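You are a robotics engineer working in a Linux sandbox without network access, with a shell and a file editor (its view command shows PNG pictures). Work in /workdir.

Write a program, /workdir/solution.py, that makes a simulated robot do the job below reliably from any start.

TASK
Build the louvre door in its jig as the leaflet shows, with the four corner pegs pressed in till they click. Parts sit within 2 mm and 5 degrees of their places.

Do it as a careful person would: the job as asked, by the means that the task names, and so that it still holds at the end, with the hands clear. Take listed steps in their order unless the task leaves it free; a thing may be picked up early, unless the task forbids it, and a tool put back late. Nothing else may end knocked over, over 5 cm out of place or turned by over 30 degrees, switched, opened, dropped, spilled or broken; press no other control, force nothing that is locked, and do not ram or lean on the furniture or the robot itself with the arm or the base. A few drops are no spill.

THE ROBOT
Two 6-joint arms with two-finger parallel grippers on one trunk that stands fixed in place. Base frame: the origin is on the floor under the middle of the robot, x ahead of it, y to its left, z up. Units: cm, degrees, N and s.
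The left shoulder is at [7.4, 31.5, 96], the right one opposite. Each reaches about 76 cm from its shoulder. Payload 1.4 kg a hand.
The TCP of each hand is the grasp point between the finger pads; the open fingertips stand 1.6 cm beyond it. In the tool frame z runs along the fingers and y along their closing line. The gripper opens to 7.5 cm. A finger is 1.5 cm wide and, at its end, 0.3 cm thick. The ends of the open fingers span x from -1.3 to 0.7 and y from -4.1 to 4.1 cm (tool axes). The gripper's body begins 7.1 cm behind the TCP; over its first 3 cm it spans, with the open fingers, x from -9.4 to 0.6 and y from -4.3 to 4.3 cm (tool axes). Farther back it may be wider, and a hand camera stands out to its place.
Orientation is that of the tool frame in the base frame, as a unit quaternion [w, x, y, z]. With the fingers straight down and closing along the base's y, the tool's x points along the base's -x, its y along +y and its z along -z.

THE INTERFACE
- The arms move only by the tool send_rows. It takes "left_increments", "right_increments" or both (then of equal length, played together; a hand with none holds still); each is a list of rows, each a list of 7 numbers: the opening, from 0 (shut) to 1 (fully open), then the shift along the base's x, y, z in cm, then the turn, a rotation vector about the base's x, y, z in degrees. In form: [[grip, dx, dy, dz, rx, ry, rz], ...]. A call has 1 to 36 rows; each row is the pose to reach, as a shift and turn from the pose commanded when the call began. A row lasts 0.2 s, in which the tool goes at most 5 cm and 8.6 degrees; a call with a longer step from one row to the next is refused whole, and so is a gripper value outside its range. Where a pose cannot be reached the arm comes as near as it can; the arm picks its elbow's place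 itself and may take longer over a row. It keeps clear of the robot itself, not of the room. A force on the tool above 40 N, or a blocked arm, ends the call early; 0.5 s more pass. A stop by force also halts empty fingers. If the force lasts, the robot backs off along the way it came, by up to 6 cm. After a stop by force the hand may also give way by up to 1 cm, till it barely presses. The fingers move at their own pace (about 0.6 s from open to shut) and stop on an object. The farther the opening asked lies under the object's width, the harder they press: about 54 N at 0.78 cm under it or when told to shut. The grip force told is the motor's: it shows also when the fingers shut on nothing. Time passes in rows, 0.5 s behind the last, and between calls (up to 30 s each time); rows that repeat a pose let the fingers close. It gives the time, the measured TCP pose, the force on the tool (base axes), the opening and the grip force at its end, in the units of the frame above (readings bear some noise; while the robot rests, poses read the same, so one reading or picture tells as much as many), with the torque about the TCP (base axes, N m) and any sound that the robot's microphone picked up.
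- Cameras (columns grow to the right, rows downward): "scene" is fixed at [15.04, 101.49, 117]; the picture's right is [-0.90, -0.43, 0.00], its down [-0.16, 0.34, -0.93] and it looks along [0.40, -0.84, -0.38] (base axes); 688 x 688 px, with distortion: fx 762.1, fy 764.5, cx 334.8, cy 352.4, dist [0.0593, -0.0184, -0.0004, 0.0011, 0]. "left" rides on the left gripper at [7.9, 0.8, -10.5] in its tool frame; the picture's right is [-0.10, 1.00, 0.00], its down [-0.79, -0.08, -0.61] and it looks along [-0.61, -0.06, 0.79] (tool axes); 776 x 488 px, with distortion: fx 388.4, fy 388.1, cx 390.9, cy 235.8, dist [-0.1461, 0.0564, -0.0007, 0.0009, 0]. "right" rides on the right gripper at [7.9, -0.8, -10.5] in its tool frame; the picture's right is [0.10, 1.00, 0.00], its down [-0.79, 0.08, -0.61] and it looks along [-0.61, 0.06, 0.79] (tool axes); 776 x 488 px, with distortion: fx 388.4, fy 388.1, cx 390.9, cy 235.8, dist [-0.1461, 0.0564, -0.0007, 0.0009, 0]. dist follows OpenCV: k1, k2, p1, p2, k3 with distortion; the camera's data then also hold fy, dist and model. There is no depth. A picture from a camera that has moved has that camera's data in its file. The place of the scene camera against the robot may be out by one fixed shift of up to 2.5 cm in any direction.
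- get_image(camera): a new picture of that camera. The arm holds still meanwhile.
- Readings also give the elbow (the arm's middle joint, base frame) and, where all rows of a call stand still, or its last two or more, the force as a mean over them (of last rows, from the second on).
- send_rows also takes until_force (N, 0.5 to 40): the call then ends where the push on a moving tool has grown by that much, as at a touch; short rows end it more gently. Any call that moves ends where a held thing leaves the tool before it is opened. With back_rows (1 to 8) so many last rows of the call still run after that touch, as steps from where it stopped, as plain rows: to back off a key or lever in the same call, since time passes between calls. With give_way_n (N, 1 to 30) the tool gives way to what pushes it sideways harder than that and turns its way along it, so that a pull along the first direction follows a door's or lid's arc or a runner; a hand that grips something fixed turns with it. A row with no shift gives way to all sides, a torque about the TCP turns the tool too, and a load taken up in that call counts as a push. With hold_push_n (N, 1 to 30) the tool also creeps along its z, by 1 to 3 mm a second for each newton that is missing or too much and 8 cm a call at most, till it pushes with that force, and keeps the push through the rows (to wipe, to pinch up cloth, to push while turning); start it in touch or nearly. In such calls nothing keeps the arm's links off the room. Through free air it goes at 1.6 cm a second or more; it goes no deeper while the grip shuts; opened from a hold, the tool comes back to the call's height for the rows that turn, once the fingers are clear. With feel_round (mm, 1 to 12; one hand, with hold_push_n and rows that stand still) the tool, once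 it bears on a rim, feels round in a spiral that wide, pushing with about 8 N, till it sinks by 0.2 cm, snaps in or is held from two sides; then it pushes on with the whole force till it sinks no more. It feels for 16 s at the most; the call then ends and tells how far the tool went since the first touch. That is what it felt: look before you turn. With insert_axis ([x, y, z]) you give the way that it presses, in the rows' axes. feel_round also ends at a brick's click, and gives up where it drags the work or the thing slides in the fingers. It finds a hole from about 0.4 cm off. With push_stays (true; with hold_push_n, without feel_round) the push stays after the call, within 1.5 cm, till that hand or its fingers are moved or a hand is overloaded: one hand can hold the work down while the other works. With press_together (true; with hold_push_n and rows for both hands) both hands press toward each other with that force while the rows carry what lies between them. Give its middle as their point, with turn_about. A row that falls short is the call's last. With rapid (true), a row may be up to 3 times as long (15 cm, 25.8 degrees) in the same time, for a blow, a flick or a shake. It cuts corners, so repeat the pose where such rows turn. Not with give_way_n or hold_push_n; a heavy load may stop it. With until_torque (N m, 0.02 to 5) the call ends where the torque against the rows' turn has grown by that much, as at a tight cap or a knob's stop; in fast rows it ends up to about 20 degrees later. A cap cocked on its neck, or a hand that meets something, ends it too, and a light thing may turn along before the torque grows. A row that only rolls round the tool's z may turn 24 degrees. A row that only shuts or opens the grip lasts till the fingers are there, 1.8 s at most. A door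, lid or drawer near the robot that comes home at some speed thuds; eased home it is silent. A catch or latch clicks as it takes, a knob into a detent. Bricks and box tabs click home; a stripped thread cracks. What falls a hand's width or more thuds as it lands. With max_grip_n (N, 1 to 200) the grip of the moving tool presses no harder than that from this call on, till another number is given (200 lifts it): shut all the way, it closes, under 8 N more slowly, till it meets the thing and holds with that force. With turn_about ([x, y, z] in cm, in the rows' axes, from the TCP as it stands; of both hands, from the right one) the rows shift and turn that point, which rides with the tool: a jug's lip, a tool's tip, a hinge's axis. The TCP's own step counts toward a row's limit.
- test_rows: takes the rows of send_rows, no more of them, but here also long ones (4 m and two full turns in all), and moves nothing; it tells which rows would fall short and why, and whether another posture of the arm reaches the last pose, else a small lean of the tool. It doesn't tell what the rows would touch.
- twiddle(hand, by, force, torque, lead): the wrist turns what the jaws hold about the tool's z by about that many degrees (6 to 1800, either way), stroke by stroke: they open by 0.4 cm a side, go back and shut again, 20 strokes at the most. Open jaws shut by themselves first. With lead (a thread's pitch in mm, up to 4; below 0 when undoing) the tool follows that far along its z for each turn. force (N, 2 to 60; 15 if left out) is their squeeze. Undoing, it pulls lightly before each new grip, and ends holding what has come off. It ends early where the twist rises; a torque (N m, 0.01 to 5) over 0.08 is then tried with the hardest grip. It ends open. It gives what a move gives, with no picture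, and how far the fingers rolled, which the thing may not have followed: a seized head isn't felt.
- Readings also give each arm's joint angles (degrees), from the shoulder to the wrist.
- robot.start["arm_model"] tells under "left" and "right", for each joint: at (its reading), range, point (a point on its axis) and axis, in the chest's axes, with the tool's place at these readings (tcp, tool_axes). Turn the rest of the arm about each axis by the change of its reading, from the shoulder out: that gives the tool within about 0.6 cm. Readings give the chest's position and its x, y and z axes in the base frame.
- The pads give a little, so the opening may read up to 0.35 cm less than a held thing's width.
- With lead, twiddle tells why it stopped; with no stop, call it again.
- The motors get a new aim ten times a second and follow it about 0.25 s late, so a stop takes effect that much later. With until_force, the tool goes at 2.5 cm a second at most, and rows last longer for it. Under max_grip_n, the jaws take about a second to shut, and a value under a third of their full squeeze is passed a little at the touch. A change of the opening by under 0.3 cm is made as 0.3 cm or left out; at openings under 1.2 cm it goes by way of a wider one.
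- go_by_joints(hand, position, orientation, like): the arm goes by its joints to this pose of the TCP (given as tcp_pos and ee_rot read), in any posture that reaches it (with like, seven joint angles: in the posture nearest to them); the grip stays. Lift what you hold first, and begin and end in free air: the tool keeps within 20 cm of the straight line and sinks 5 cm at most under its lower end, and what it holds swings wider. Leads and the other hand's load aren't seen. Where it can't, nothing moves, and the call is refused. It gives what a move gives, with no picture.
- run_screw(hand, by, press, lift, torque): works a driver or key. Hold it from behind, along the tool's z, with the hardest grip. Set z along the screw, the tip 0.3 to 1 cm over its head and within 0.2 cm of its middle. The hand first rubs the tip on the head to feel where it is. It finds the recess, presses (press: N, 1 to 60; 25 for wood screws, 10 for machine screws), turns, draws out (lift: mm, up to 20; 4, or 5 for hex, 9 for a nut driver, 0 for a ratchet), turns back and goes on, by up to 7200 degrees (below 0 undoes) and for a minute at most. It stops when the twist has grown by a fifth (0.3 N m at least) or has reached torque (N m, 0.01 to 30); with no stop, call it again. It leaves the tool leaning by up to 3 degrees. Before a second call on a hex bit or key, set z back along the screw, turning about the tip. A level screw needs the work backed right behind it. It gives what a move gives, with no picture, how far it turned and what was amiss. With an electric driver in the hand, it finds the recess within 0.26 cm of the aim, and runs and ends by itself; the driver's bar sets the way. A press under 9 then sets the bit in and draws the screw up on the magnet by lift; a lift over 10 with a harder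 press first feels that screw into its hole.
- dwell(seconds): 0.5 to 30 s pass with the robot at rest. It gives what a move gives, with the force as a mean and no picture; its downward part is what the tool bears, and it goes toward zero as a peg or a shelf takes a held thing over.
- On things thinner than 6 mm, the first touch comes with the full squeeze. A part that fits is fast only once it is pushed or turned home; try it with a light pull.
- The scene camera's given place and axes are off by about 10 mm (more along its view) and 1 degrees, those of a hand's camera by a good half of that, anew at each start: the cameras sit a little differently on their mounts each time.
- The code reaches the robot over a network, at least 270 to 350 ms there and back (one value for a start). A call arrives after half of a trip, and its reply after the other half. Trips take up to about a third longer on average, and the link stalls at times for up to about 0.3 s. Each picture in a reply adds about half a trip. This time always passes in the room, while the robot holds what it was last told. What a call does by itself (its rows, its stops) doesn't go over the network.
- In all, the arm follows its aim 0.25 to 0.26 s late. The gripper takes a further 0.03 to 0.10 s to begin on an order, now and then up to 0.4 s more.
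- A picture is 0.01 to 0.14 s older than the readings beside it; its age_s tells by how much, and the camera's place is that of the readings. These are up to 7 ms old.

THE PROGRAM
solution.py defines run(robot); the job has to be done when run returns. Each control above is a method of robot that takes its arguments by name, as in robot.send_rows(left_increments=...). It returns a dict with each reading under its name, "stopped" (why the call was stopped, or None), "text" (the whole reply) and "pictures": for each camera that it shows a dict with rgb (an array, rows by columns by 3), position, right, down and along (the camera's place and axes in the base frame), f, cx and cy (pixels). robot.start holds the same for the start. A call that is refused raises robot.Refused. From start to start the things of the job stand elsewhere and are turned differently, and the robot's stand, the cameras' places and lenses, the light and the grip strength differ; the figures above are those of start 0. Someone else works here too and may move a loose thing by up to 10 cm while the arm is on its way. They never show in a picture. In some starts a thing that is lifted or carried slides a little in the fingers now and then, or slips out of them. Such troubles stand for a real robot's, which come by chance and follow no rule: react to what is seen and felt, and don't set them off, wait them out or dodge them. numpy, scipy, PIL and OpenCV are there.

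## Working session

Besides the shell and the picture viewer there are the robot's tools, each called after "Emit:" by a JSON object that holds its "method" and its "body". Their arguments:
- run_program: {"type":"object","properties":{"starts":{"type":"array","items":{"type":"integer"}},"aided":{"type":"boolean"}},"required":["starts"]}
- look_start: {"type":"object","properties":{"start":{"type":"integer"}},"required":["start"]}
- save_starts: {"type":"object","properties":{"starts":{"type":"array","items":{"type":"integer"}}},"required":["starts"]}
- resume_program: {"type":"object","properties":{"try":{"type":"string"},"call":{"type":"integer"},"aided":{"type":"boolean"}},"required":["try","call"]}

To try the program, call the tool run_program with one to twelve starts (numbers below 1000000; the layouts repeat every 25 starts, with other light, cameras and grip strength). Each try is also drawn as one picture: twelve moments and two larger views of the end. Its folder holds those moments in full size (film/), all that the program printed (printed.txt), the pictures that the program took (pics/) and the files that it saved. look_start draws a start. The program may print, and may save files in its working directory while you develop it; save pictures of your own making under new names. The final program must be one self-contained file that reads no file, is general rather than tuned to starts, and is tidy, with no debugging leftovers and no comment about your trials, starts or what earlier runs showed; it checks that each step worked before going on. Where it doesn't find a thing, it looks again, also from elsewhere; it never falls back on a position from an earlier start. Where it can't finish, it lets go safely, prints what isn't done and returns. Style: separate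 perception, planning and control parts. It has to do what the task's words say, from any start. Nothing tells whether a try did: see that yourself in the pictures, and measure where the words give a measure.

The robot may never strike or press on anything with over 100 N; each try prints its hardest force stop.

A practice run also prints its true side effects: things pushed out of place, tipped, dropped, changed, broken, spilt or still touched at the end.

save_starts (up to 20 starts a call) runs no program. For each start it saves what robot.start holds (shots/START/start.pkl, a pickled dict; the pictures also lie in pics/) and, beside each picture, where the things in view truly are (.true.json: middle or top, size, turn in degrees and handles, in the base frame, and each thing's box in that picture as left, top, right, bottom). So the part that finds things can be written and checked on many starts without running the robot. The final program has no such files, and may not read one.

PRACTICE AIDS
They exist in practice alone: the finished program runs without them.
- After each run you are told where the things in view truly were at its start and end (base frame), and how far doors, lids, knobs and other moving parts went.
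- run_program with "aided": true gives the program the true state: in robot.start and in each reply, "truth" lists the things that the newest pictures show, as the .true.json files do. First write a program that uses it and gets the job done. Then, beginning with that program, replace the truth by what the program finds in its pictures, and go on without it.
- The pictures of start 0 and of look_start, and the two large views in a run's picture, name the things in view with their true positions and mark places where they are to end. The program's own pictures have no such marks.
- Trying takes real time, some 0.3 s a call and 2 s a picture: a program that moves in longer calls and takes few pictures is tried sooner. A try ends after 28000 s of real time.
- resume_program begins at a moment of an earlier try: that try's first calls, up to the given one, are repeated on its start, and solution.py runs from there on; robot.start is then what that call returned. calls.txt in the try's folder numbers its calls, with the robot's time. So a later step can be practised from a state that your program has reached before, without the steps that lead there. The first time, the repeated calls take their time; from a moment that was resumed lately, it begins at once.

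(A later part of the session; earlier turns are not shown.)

```bash
cd /workdir && ls && wc -l src/*.py && cat dev/build.sh && cat src/a_geometry.py src/b_shapes.py
```

```text
dev
pics
runs
shots
solution.py
src
start0
summ.py
  143 src/a_geometry.py
  208 src/b_shapes.py
  135 src/c_arm.py
  253 src/d_perception.py
  175 src/e_parts.py
  204 src/e_scene.py
  281 src/f_planning.py
  146 src/h_control.py
  115 src/i_scout.py
  191 src/j_handler.py
   95 src/k_job.py
 1946 total
#!/bin/bash
# usage: build.sh [extra files appended]
cd /workdir; (cat src/[a-z]_*.py; echo 'def LOG(*a): pass') > dev/lib.py; cat dev/lib.py "$@" > solution.py
"""Build the louvre door in its jig: stiles, rails, pegs, slats, cover strips.

Parts of this file: geometry, shapes, arm model, perception, planning, control, the job.
Lengths are in cm, angles in degrees.  A pose is a 4 x 4 matrix; a twist is a shift and a rotation vector.
"""
import contextlib
import dataclasses
import functools
import itertools

import cv2
import numpy as np
from scipy.spatial.transform import Rotation

HANDS = ("left", "right")
OTHER = {"left": "right", "right": "left"}
UP = np.array([0.0, 0.0, 1.0])
RANDOM = np.random.default_rng(0)


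class Trouble(Exception):
    """A step did not work out."""


# ======================================================================================
# Geometry
# ======================================================================================

def rot(x=0.0, y=0.0, z=0.0):
    """Rotation matrix of a rotation vector."""
    return cv2.Rodrigues(np.radians([x, y, z]))[0]


def rotvec(matrix):
    return np.degrees(Rotation.from_matrix(matrix).as_rotvec())


def pose(position=(0, 0, 0), matrix=None):
    out = np.eye(4)
    out[:3, 3] = position
    if matrix is not None:
        out[:3, :3] = matrix
    return out


def shift(x=0.0, y=0.0, z=0.0):
    return pose((x, y, z))


def turn(x=0.0, y=0.0, z=0.0):
    return pose(matrix=rot(x, y, z))


def inverse(a):
    return np.linalg.inv(a)


def apply(a, points):
    return np.asarray(points, float) @ a[:3, :3].T + a[:3, 3]


def from_twist(twist):
    return pose(twist[:3], rot(*twist[3:]))


def to_twist(a):
    return np.r_[a[:3, 3], rotvec(a[:3, :3])]


def between(a, b, share):
    """The pose that lies this share of the way from a to b."""
    return a @ from_twist(to_twist(inverse(a) @ b) * share)


def heading(a):
    return np.degrees(np.arctan2(a[1, 0], a[0, 0]))


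def tilt(a):
    return np.degrees(np.arccos(np.clip(a[2, 2], -1, 1)))


def level(a, z=None):
    """The same place and heading, lying flat."""
    return pose((a[0, 3], a[1, 3], a[2, 3] if z is None else z), rot(z=heading(a)))


def spread(*sigmas):
    """Covariance of a twist with these six standard deviations."""
    return np.diag(np.square(np.array(sigmas, float)))


def carry_spread(cov, frame):
    """Covariance of a twist about `frame`, as seen in the frame that `frame` is given in."""
    adjoint = np.zeros((6, 6))
    adjoint[:3, :3] = adjoint[3:, 3:] = frame[:3, :3]
    adjoint[:3, 3:] = np.radians(np.cross(frame[:3, 3], frame[:3, :3].T).T)
    return adjoint @ cov @ adjoint.T


class Blocks:
    """A set of boxes, each with a pose of its middle and its half sizes."""

    def __init__(self, poses=(), halves=()):
        self.poses = np.array(poses, float).reshape(-1, 4, 4)
        self.halves = np.array(halves, float).reshape(-1, 3)

    @staticmethod
    def box(corner, opposite, frame=None):
        corner, opposite = np.array(corner, float), np.array(opposite, float)
        middle = pose((corner + opposite) / 2)
        return Blocks([middle if frame is None else frame @ middle], [np.abs(opposite - corner) / 2])

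    def __add__(self, other):
        return Blocks(np.concatenate([self.poses, other.poses]), np.concatenate([self.halves, other.halves]))

    def moved(self, a):
        return Blocks(a @ self.poses, self.halves)

    def local(self, points):
        return (points[None] - self.poses[:, None, :3, 3]) @ self.poses[:, :3, :3]

    def near(self, point, radius):
        keep = self.distances(np.array([point]))[:, 0] < radius
        return Blocks(self.poses[keep], self.halves[keep])

    def distances(self, points):
        """Signed distance of each point from each box."""
        over = np.abs(self.local(points)) - self.halves[:, None]
        return np.linalg.norm(np.maximum(over, 0), axis=2) + np.minimum(over.max(2), 0)

    def distance(self, points):
        return self.distances(points).min(0, initial=99.0)

    def hide(self, points, eye, slack=0.03):
        """Which points cannot be seen from the eye."""
        start = self.local(points)
        way = self.local(np.array([eye])) - start
        way[np.abs(way) < 1e-9] = 1e-9
        half = self.halves[:, None] - slack
        one, two = (-half - start) / way, (half - start) / way
        enter, leave = np.minimum(one, two).max(2), np.maximum(one, two).min(2)
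        return ((enter < leave) & (leave > 0) & (enter < 1)).any(0)


# ======================================================================================
# Shapes: a part has its origin in its middle and its length along x
# ======================================================================================

BENCH, TRAY_TOP, JIG_FLOOR = 74.0, 74.9, 76.6
PANEL, DOOR_TOP, SLANT = 0.25, 2.8, 35.0
BOTH = (1, -1)


class Shape:
    """Edge samples and solid blocks of a rigid thing."""

    def __init__(self):
        self.points, self.tangents, self.blocks = np.zeros((0, 3)), np.zeros((0, 3)), Blocks()

    def add_edges(self, points, tangents):
        self.points = np.vstack([self.points, points])
        self.tangents = np.vstack([self.tangents, np.broadcast_to(tangents, np.shape(points))])

    def line(self, start, end, count):
        start, way = np.array(start, float), np.subtract(end, start)
        self.add_edges(start + np.outer(np.arange(1, count + 1) / (count + 1), way), way / np.linalg.norm(way))

    def circle(self, middle, radius, count=12):
        angles = np.arange(count) * 2 * np.pi / count
        self.add_edges(middle + radius * np.c_[np.cos(angles), np.sin(angles), 0 * angles],
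                       np.c_[-np.sin(angles), np.cos(angles), 0 * angles])

    def box(self, corner, opposite):
        self.blocks += Blocks.box(corner, opposite)

    def include(self, other, place):
        self.add_edges(apply(place, other.points), other.tangents @ place[:3, :3].T)
        self.blocks += other.blocks.moved(place)

    def edges(self, eye):
        return self.points, self.tangents


class PegShape(Shape):
    """A chamfered cylinder, whose outline depends on where it is seen from."""

    RADIUS, HALF, CHAMFER = 0.49, 1.5, 0.11

    def __init__(self):
        super().__init__()
        self.box((-self.HALF, -0.33, -0.33), (self.HALF, 0.33, 0.33))

    def edges(self, eye):
        outline, shoulder = Shape(), self.HALF - self.CHAMFER
        facing, graze = np.arctan2(eye[2], eye[1]), np.arccos(min(self.RADIUS / np.hypot(eye[1], eye[2]), 1))
        angles = facing + np.arange(16) * np.pi / 8
        radial = np.c_[0 * angles, np.cos(angles), np.sin(angles)]
        for end in BOTH:
            flank = self.RADIUS * np.array([0, np.cos(facing + end * graze), np.sin(facing + end * graze)])
            outline.line(flank - (shoulder, 0, 0), flank + (shoulder, 0, 0), 10)
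            axial = np.array([end, 0, 0])
            for reach, radius, face in ((shoulder, self.RADIUS, radial), (self.HALF, self.RADIUS - self.CHAMFER, axial)):
                ring = reach * axial + radius * radial
                seen = (((eye - ring) * face).sum(1) > 0) | (((eye - ring) * (radial + axial)).sum(1) > 0)
                outline.add_edges(ring[seen], np.cross([1, 0, 0], radial[seen]))
        return outline.points, outline.tangents


def jig_shape():
    """The origin is the middle of the jig's floor; x points away from the red corners."""
    shape, length, width, depth = Shape(), 16.1, 13.3, JIG_FLOOR - BENCH
    shape.box((-length, -width, -depth), (length, width, 0))
    shape.box((-10.75, -7.75, 0), (10.75, 7.75, PANEL))
    for e in BOTH:
        for x, y, z, count in ((length, width, 0, 24), (length, width, -depth, 20), (10.75, 7.75, PANEL, 12)):
            shape.line((-x, e * y, z), (x, e * y, z), count)
            shape.line((e * x, -y, z), (e * x, y, z), count - 4)
        for t in BOTH:
            shape.line((e * length, t * width, 0), (e * length, t * width, -depth), 3)
            for z, bevel, sides in ((0, 0, 6), (0.79, 0, 2), (0.98, 0.21, 6)):
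                x, y = 14.59 + bevel, 11.59 + bevel
                ring = [(10.37, y), (x, y), (x, 7.37), (15.78, 7.37), (15.78, 12.78), (10.37, 12.78), (10.37, y)]
                for a, b, count in zip(ring, ring[1:], (6, 6, 2, 8, 8, 2)[:sides]):
                    shape.line((e * a[0], t * a[1], z), (e * b[0], t * b[1], z), count)
                for corner in ((10.37, y), (x, 7.37)) if z else ():
                    shape.box((e * corner[0], t * corner[1], 0), (e * 15.78, t * 12.78, z))
    return shape


def stile_shape(side):
    """The slots open toward -y on the left stile (side 1), toward +y on the right one, and sink toward +x."""
    shape, slope = Shape(), np.tan(np.radians(SLANT))
    outer, inner, back = 1.8 * side, -1.8 * side, -1.0 * side
    shape.box((-14.5, -1.8, -1.4), (14.5, 1.8, -0.08))
    shape.box((-10.88, -1.8, -0.08), (10.88, 1.8, 1.32))
    shape.line((-10.88, outer, 1.38), (10.88, outer, 1.38), 24)
    for e in BOTH:
        shape.line((-14.5, e * 1.8, -1.4), (14.5, e * 1.8, -1.4), 16)
        for y in (outer, inner):
            shape.line((e * 10.88, y, 0), (e * 14.5, y, 0), 5)
            shape.line((e * 10.88, y, 0), (e * 10.88, y, 1.4), 2)
            shape.line((e * 14.5, y, 0), (e * 14.5, y, -1.4), 2)
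        for x, z in ((14.5, -1.4), (14.5, 0), (10.88, 0), (10.88, 1.4)):
            shape.line((e * x, -1.8, z), (e * x, 1.8, z), 6)
        shape.circle((e * 12.7, 0, -0.08), 0.5, 10)
        shape.circle((e * 8.0, 0, 1.32), 0.41, 8)
    for x in np.arange(-9, 10, 2.0):
        shape.line((x - 0.39, inner, 1.37), (x - 0.39, back, 1.37), 2)
        shape.line((x - 1.2, back, 1.38), (x - 0.39, back, 1.38), 1)
        shape.line((x - 0.39, inner, 1.4), (x + 0.5, inner, 1.4), 1)
        for wall in (x - 0.22, x + 0.57):
            shape.line((wall - 1.2 * slope, inner, 1.2), (wall + 0.8 * slope, inner, -0.8), 3)
    return shape


def rail_shape():
    shape = Shape()
    shape.box((-11.5, -1.8, 0), (11.5, 1.8, 1.4))
    shape.box((-7.88, -1.78, -1.4), (7.88, 1.78, 0))
    for e in BOTH:
        shape.line((-11.5, e * 1.8, 1.4), (11.5, e * 1.8, 1.4), 26)
        shape.line((-7.88, e * 1.78, -1.4), (7.88, e * 1.78, -1.4), 12)
        for x, z in ((11.5, 1.4), (11.5, 0), (7.88, -1.4)):
            shape.line((e * x, -1.8, z), (e * x, 1.8, z), 6)
        for y in (1.79, -1.79):
            shape.line((e * 7.88, y, 0), (e * 11.5, y, 0), 4)
            shape.line((e * 7.88, y, 0), (e * 7.88, y, -1.4), 2)
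            shape.line((e * 11.5, y, 0), (e * 11.5, y, 1.4), 2)
        shape.circle((e * 9.7, 0, 1.4), 0.5, 12)
    return shape


def slat_shape():
    shape = Shape()
    for y, z in ((0.31, 1.11), (0.15, 1.3)):
        shape.box((-8.55, -y, -z), (8.55, y, z))
    for a, b in itertools.product(BOTH, BOTH):
        shape.line((-8.65, a * 0.31, b * 1.11), (8.65, a * 0.31, b * 1.11), 20)
        shape.line((-8.65, a * 0.15, b * 1.3), (8.65, a * 0.15, b * 1.3), 12)
        shape.line((a * 8.54, b * 0.31, -1.3), (a * 8.54, b * 0.31, 1.3), 5)
        shape.line((a * 8.64, -0.31, b * 1.17), (a * 8.64, 0.31, b * 1.17), 4)
    return shape


def strip_shape():
    """The origin is the middle of the board; the dowels point down."""
    shape = Shape()
    shape.box((-10.8, -1.66, -0.42), (10.8, 1.66, 0.36))
    for e in BOTH:
        for z in (-0.42, 0.36):
            shape.line((-10.8, e * 1.68, z), (10.8, e * 1.68, z), 14)
        for z in (-0.42, 0.42):
            shape.line((e * 10.8, -1.7, z), (e * 10.8, 1.7, z), 10)
        for y in (1.69, -1.69):
            shape.line((e * 10.8, y, -0.5), (e * 10.8, y, 0.42), 3)
        shape.circle((e * 8.0, 0, -1.44), 0.36, 8)
        shape.box((e * 8.0 - 0.25, -0.25, -1.44), (e * 8.0 + 0.25, 0.25, -0.42))
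    return shape


def tray_shape():
    """The tray of the frame's parts; the origin is the middle of its peg holder."""
    shape = Shape()
    shape.box((-9.5, -1.18, -0.5), (9.5, 1.18, 0.5))
    shape.box((-16.5, -1.88, -1.4), (16.5, 27.16, -0.5))
    for e in BOTH:
        shape.line((-16.5, 12.64 + e * 14.52, -0.5), (16.5, 12.64 + e * 14.52, -0.5), 16)
        shape.line((e * 16.5, -1.88, -0.5), (e * 16.5, 27.16, -0.5), 16)
        shape.line((-9.5, e * 1.18, 0.5), (9.5, e * 1.18, 0.5), 14)
        shape.line((e * 9.5, -1.18, 0.5), (e * 9.5, 1.18, 0.5), 4)
        for x in (2.5, 7.5):
            shape.circle((e * x, 0, 0.5), 0.51, 10)
    return shape


FINGER_TIP, FINGER_FRONT, FINGER_REAR = 1.6, 0.6, -0.72
# Sections of a finger: place along the tool's z, rear edge along x, thickness.
FINGER_SECTIONS = [(1.6, -0.72, 0.28), (-1.1, -3.0, 0.75), (-5.0, -6.4, 2.4), (-6.1, -9.4, 2.4)]


def gripper_pieces(opening):
    """Points whose convex hulls cover the fingers and the gripper's body, in the tool frame."""
    pieces = []
    for side in BOTH:
        rings = [np.array([(x, side * (opening / 2 + y), z) for x in (FINGER_FRONT, rear) for y in (0, thick)])
                 for z, rear, thick in FINGER_SECTIONS]
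        pieces += [np.vstack([a, (a + b) / 2, b]) for a, b in zip(rings, rings[1:])]
    pieces.append(np.array(list(itertools.product((0.7, -9.4), np.linspace(-3.7, 3.7, 5), (-6.1, -7.1)))))
    pieces.append(np.array(list(itertools.product((0.3, -9.4), np.linspace(-4.5, 4.5, 5), (-7.1, -10.1)))))
    return pieces


def finger_shape(hand, opening):
    """The outlines of the fingers as the hand's camera sees them."""
    shape = Shape()
    for side in BOTH:
        def at(x, y, z):
            return x, side * SIDE[hand] * (opening / 2 + y), z

        front, tip = at(FINGER_FRONT, 0, FINGER_TIP), at(FINGER_FRONT, 0.278, FINGER_TIP)
        knee, rear = at(FINGER_FRONT, 0.753, -1.1), at(-0.726, 0, FINGER_TIP)
        shape.line(front, tip, 3)
        shape.line(tip, knee, 12)
        shape.line(knee, at(FINGER_FRONT, 1.96, -4.0), 14)
        if opening > 2:
            shape.line(front, rear, 5)
            shape.line(rear, at(-4.17, 0.146, -2.5), 16)
        if side < 0 and opening > 4:
            shape.line(at(FINGER_FRONT, 0.5, -6.094), at(FINGER_FRONT, 2.2, -6.094), 8)
    return shape
```

```bash
cd /workdir && cat src/c_arm.py src/e_parts.py
```

```text
# ======================================================================================
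# Arm model
# ======================================================================================

SIDE = {"left": 1, "right": -1}
JOINT_LOW = np.array([-148.0, -88, 2, -88, 2, -118])
JOINT_HIGH = np.array([173.0, 118, 175, 88, 178, 118])
SHOULDER_OFFSET, UPPER_ARM, FOREARM, ELBOW_BEND, WRIST_LINK = 2.0, 26.4, 25.225, 13.76, 7.4
WRIST_TO_TCP = np.array([4.4, 0, 16.6])


def arm_base(hand):
    return np.array([6.0, 30.0 * SIDE[hand], 96.0])


def arm_points(hand, joints):
    """Shoulder, elbow, wrist pitch joint and wrist middle, and the tool's axes."""
    side = SIDE[hand]
    swing = rot(z=-side * joints[0])
    pitches = np.radians([joints[1], joints[1] + joints[2] - ELBOW_BEND, joints[1] + joints[2] + joints[3]])
    links = np.array([UPPER_ARM, FOREARM, WRIST_LINK])[:, None] * np.c_[np.sin(pitches), np.zeros(3), np.cos(pitches)]
    points = np.cumsum(np.vstack([[SHOULDER_OFFSET, 0, 0], links]), 0) @ swing.T + arm_base(hand)
    axes = swing @ rot(y=np.degrees(pitches[2])) @ rot(x=-side * (joints[4] - 90)) @ rot(z=-side * joints[5])
    return points, axes


def forward(hand, joints):
    points, axes = arm_points(hand, joints)
    return pose(points[3] + axes @ WRIST_TO_TCP, axes)


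def backward(hand, tools):
    """Joint angles for one tool pose or an array of them; the elbow is straight where it is out of reach."""
    side, axes = SIDE[hand], tools[..., :3, :3]
    wrist = tools[..., :3, 3] - axes @ WRIST_TO_TCP - arm_base(hand)
    swing = np.arctan2(wrist[..., 1], wrist[..., 0])
    cos, sin = np.cos(swing)[..., None], np.sin(swing)[..., None]
    outward, across = cos * axes[..., 0, :] + sin * axes[..., 1, :], cos * axes[..., 1, :] - sin * axes[..., 0, :]
    pitch = np.arctan2(outward[..., 2], axes[..., 2, 2]) % (2 * np.pi)
    out = np.hypot(wrist[..., 0], wrist[..., 1]) - SHOULDER_OFFSET - WRIST_LINK * np.sin(pitch)
    up = wrist[..., 2] - WRIST_LINK * np.cos(pitch)
    bend = np.clip((out ** 2 + up ** 2 - UPPER_ARM ** 2 - FOREARM ** 2) / (2 * UPPER_ARM * FOREARM), -1, 1)
    elbow = np.arccos(bend)
    lift = np.arctan2(out, up) - np.arctan2(FOREARM * np.sin(elbow), UPPER_ARM + FOREARM * bend)
    elbow = elbow + np.radians(ELBOW_BEND)
    return np.degrees(np.stack([-side * swing, lift, elbow, pitch - lift - elbow,
                                np.pi / 2 + side * np.arcsin(np.clip(across[..., 2], -1, 1)),
                                -side * np.arctan2(across[..., 0], across[..., 1])], -1))


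def joint_room(joints):
    """Degrees left to the nearest joint limit or to a straight elbow; negative if there is none."""
    room = np.minimum(joints - JOINT_LOW, JOINT_HIGH - joints).min(-1)
    return np.minimum(room, (joints[..., 2] - ELBOW_BEND - 10) / 2)


class Calibration:
    """Maps joint readings to true tool poses: joint offsets, sag and the arm's foot, learnt from sightings of the jig."""

    ARM_SIGMAS = [1.5, 1.5, 1.5, 2.5, 2.5, 3.5] + [0.7, 0.7, 1.5, 1.0] + [0.5, 0.4, 0.3, 0.6, 0.6, 0.3]
    SIZE = len(ARM_SIGMAS)

    def __init__(self):
        self.state = np.zeros(2 * self.SIZE + 3)
        self.cov = np.diag(np.square(self.ARM_SIGMAS * 2 + [1.0] * 3))
        self.forget_jig(np.eye(4))

    def forget_jig(self, guess):
        self.state[-3:] = guess[0, 3], guess[1, 3], heading(guess)
        self.hold_jig()
        self.loosen_jig(5, 10)

    def hold_jig(self):
        self.cov[-3:], self.cov[:, -3:] = 0, 0

    def loosen_jig(self, distance, angle):
        self.cov[-3:, -3:] += np.diag(np.square([distance, distance, angle]))

    def jig(self, state=None):
        x, y, yaw = (self.state if state is None else state)[-3:]
        return pose((x, y, JIG_FLOOR), rot(z=yaw))

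    def tool(self, hand, joints, state=None):
        own = (self.state if state is None else state)[self.SIZE * HANDS.index(hand):][:self.SIZE]
        points, axes = arm_points(hand, joints)
        weight = points[3] + 5 * axes[:, 2]
        hinge = np.cross([0, 0, 1], points[0] - arm_base(hand)) / SHOULDER_OFFSET
        hinges = np.array([hinge, hinge, hinge, -SIDE[hand] * np.cross(hinge, points[3] - points[2]) / WRIST_LINK])
        levers = np.einsum("ij,ij->i", np.cross(weight - points, [0, 0, -1]), hinges)
        sag = np.r_[0, own[6:10] * (levers - [35, 25, 0, 0]) / [20, 20, 12, 12], 0]
        foot = pose(arm_base(hand))
        return foot @ from_twist(own[10:]) @ inverse(foot) @ forward(hand, joints + own[:6] + sag)

    def truly(self, hand, reading):
        """The true pose of the tool for a pose that is read."""
        joints = backward(hand, reading)
        return self.tool(hand, joints) @ inverse(forward(hand, joints)) @ reading

    def as_read(self, hand, tool):
        """The pose that is read when the tool truly has this one."""
        reading = tool
        for _ in range(4):
            reading = tool @ inverse(self.truly(hand, reading)) @ reading
        return reading

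    def room(self, hand, tools):
        """About how far the joints stay from their limits at these true poses."""
        joints = backward(hand, tools)
        return np.minimum(joint_room(joints), joint_room(joints - self.state[self.SIZE * HANDS.index(hand):][:6]))

    def slopes(self, function):
        here = inverse(function(self.state))
        return np.stack([to_twist(here @ function(self.state + step)) / 0.01
                         for step in np.eye(len(self.state)) * 0.01], 1)

    def tool_spread(self, hand, joints):
        """How far the tool may be from where it is thought to be, relative to the jig."""
        slopes = self.slopes(lambda state: inverse(self.jig(state)) @ self.tool(hand, joints, state))
        return slopes @ self.cov @ slopes.T

    def learn(self, hand, joints, tool_in_jig, cov):
        """Take in one measured pose of the tool relative to the jig."""
        def predicted(state):
            return inverse(self.jig(state)) @ self.tool(hand, joints, state)

        before = self.state.copy()
        for _ in range(2):
            slopes = self.slopes(predicted)
            miss = to_twist(inverse(predicted(self.state)) @ tool_in_jig) + slopes @ (self.state - before)
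            gain = self.cov @ slopes.T @ np.linalg.inv(slopes @ self.cov @ slopes.T + cov)
            self.state = before + gain @ miss
        self.cov = self.cov - gain @ slopes @ self.cov
        self.cov = (self.cov + self.cov.T) / 2


# ======================================================================================
# The parts and their seats
# ======================================================================================

def is_jig_green(rgb):
    return (rgb[..., 1] > rgb[..., 0] - 8) & (rgb[..., 1] > 60)


def is_pale_wood(rgb):
    return (rgb[..., 0] > 120) & (rgb[..., 1] > 0.78 * rgb[..., 0]) & (rgb[..., 2] < rgb[..., 0] + 3)


def is_brown_wood(rgb):
    return (rgb[..., 0] > 40) & (rgb[..., 1] < 0.86 * rgb[..., 0]) & (rgb[..., 2] > 0.25 * rgb[..., 0])


def is_any_wood(rgb):
    return is_pale_wood(rgb) | is_brown_wood(rgb)


def is_jig_or_door(rgb):
    return is_jig_green(rgb) | is_any_wood(rgb)


def is_dark_wood(rgb):
    return (rgb[..., 0] < 210) & (rgb[..., 1] < 0.71 * rgb[..., 0]) & (rgb[..., 2] > 0.2 * rgb[..., 0])


@dataclasses.dataclass(eq=False)
class Kind:
    """A sort of part."""

    name: str
    count: int
    shape: Shape
    size: tuple             # half sizes
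    has_colour: object
    symmetries: list        # the turns that leave it as it is
    askew: tuple            # how far it may be off a level rest: height, roll, pitch
    least_share: float      # of its edges that the pictures must show
    grip_depth: float = 0   # of the fingertips under its top
    grip_offset: float = 0  # from its middle toward the camera, so that an end is in view

    @property
    def corners(self):
        return np.array(list(itertools.product(BOTH, BOTH, BOTH))) * self.size

    def coloured(self, view, place, others):
        """The share of the points on the part's top that have its colour."""
        length, width, _ = np.minimum(self.size, 9)
        along = np.linspace(-0.8, 0.8, 12) * length
        points = apply(place, np.c_[along, np.resize([0.3, -0.3], 12) * width, 0 * along])
        points[:, 2] += 0.85 / np.max(np.abs(place[2, :3]) / self.size) if self is not PEG else 0.15
        points = points[view.shows(points) & ~others.hide(points, view.camera[:3, 3])]
        return min(1.0, self.has_colour(view.colours(points)).mean() / 0.8) if len(points) else 1.0


AS_IT_IS, END_FOR_END = [np.eye(4)], [np.eye(4), turn(z=180)]
ANY_WAY = END_FOR_END + [turn(x=180), turn(y=180)]
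ROUND = [end @ turn(x=angle) for end in END_FOR_END for angle in range(0, 360, 10)]

LEFT_STILE = Kind("left stile", 1, stile_shape(1), (14.5, 1.8, 1.4), is_pale_wood, AS_IT_IS, (0.25, 2, 2), 0.7, 1.7, 2.5)
RIGHT_STILE = Kind("right stile", 1, stile_shape(-1), (14.5, 1.8, 1.4), is_pale_wood, AS_IT_IS, (0.25, 2, 2), 0.7, 1.7, 2.5)
RAIL = Kind("rail", 2, rail_shape(), (11.5, 1.8, 1.4), is_pale_wood, END_FOR_END, (0.25, 2, 2), 0.7, 1.7, 4.5)
PEG = Kind("peg", 4, PegShape(), (1.5, 0.49, 0.49), is_dark_wood, ROUND, (0.35, 0.01, 7), 0.48, 0.95, 0.0)
SLAT = Kind("slat", 10, slat_shape(), (8.65, 0.31, 1.3), is_pale_wood, ANY_WAY, (0.25, 3, 1), 0.55, 1.2, 3.0)
STRIP = Kind("cover strip", 2, strip_shape(), (10.8, 1.7, 0.42), is_brown_wood, END_FOR_END, (0.4, 8, 3), 0.6, 0.75, 4.5)
TRAY = Kind("tray", 1, tray_shape(), (9.5, 1.18, 0.5), is_any_wood, AS_IT_IS, (0.2, 0.5, 0.5), 0.55)


class Part:
    """A loose part: its pose in the base frame, how sure that is, and how well the pictures bore it out."""

    def __init__(self, kind, place, cov):
        self.kind, self.pose, self.cov = kind, place, cov
        self.hits = self.seen = self.looks = 0

    @property
    def blocks(self):
        return self.kind.shape.blocks.moved(self.pose)

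    @property
    def spine(self):
        return apply(self.pose, np.outer(np.linspace(-0.9, 0.9, 9), (self.kind.size[0], 0, 0)))

    @property
    def share(self):
        return self.hits / max(self.seen, 1)

    @property
    def merit(self):
        return self.hits - 0.8 * (self.seen - self.hits)

    def overlaps(self, other):
        """Whether this is only another reading of the other part, at much the same place."""
        lifts = np.outer(np.arange(-2, 2.1, 0.5), (0, 0, 1))
        body = Blocks([other.pose], [other.kind.size])
        return np.mean(np.min([body.distance(self.spine + lift) for lift in lifts], 0) < 0.3) > 0.3


# How a part is led into its seat: one end goes in first and finds its stop, then the rest follows.
# Each station gives the shift along and across the part, the height, the dip of the first end, and the roll.
LEAD_IN = {
    "stile": [(-0.45, -0.4, 2.4, 3.2, 0), (-0.45, -0.4, 1.05, 3.2, 0), (0.6, -0.4, 1.0, 3.2, 0),
              (0.55, -0.4, 0.35, 0, 0), (0.3, 0.7, 0.3, 0, 0), (0.1, 0.6, -0.6, 0, 0), (0, 0.3, -0.8, 0, 0)],
    "rail": [(-0.35, -0.5, 2.7, 4, 8), (-0.35, -0.5, 1.45, 4, 8), (0.7, -0.5, 1.35, 4, 8), (0.7, -0.5, 0.8, 0, 8),
             (0.4, 0.5, 0.6, 0, 2), (0.2, 0.4, -0.6, 0, 0), (-0.2, 0, -1.2, 0, -1), (0, 0, -1.2, 0, 0)],
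    "peg": [(-0.45, 0, 1.5, 20, 0), (-0.45, 0, 0.2, 20, 0), (0.4, 0, 0.1, 20, 0), (0.3, 0, -0.1, 10, 0),
            (0.2, 0, -0.3, 0, 0), (0, 0, -0.8, 0, 0)],
    "slat": [(-0.3, 0, 4.0, 4, 0), (-0.3, 0, 2.7, 4, 0), (0.45, 0, 2.7, 4, 0),
             (0.45, 0, 1.7, 0, 0), (0, 0, 1.0, 0, 0), (0, 0, -0.6, 0, 0)],
    "strip": [(0, -0.4, 1.9, 0, 18), (0, -0.4, 0.55, 0, 18), (0, 0.4, 0.45, 0, 18), (0, 0.3, 0.2, 0, 9),
              (0, 0.15, -0.1, 0, 0), (0, 0, -1.0, 0, 0)],
}


class Seat:
    """A part's place in the jig's frame, with the parts that guide it there and the side on which it has a stop."""

    def __init__(self, name, kind, nominal, lead_in, guides=(), stop_side=1):
        self.name, self.kind, self.nominal = name, kind, nominal
        self.lead_in, self.guides, self.stop_side = lead_in, guides, stop_side
        self.taken, self.done = None, False

    def stations(self, tool):
        """The tool's poses on the way in, for a tool that has this pose once the part is home."""
        if self.kind is PEG:
            lean = tool[:3, 2] + 0.1 * tool[:3, 0]
            foot = shift(*self.pose[:3, 3] - (0, 0, PegShape.HALF)) @ turn(z=np.degrees(np.arctan2(lean[1], lean[0])))
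        else:
            foot = self.pose @ shift(z=self.kind.shape.points[:, 2].min())
        return np.array([foot @ shift(along, self.stop_side * across, height) @ turn(y=dip) @ turn(x=-self.stop_side * roll)
                         for along, across, height, dip, roll in self.lead_in]) @ inverse(foot) @ tool

    @property
    def pose(self):
        """Where the part belongs, given where its guides have come to lie."""
        moves = [to_twist(inverse(self.nominal) @ level(guide.taken @ inverse(guide.nominal), 0) @ self.nominal)
                 for guide in self.guides]
        return self.nominal @ from_twist(np.mean(moves, 0)) if moves else self.nominal

    @property
    def way_out(self):
        return UP if self.kind is PEG else self.pose[:3, 2]

    def height_of(self, place):
        """How far a part with this pose stands out of the seat; being aside counts, too."""
        home = self.turned_like(self.pose, place)
        marks = np.outer(BOTH, (1.5, 0, 0)) if self.kind is PEG else self.kind.corners
        offsets = apply(place, marks) - apply(home, marks)
        heights = offsets @ self.way_out
        return max(heights.max(), np.linalg.norm(offsets - np.outer(heights, self.way_out), axis=1).max() - 0.35)

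    def turned_like(self, seat_pose, place):
        """The one among the equal poses in this seat that is nearest to the given pose."""
        return max((seat_pose @ symmetry for symmetry in self.kind.symmetries),
                   key=lambda option: np.sum(option[:3, :3] * place[:3, :3]))


def leaflet_steps():
    """The seats, step by step."""
    sides, ends = {"left": 1, "right": -1}, {"far": 1, "near": -1}
    stiles = [Seat(f"{side} stile", kind, shift(0, 9.7 * sides[side], 1.4), LEAD_IN["stile"], (), sides[side])
              for side, kind in zip(sides, (LEFT_STILE, RIGHT_STILE))]
    rails = [Seat(f"{end} rail", RAIL, shift(12.7 * ends[end], 0, 1.4) @ turn(z=90), LEAD_IN["rail"], stiles, ends[end])
             for end in ends]
    pegs = [Seat(f"{end} {side} peg", PEG, shift(12.7 * ends[end], 9.7 * sides[side], 3.6) @ turn(y=90), LEAD_IN["peg"], [rail])
            for end, rail in zip(ends, rails) for side in sides]
    slats = [Seat(f"slat {k + 1}", SLAT, shift(9 - 2 * k, 0, 1.65) @ turn(y=-SLANT) @ turn(z=90), LEAD_IN["slat"], stiles)
             for k in range(SLAT.count)]
    strips = [Seat(f"{side} cover strip", STRIP, shift(0, 9.7 * sides[side], DOOR_TOP + 0.42), LEAD_IN["strip"], [stile])
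              for side, stile in zip(sides, stiles)]
    return stiles, rails, pegs, slats, strips
```

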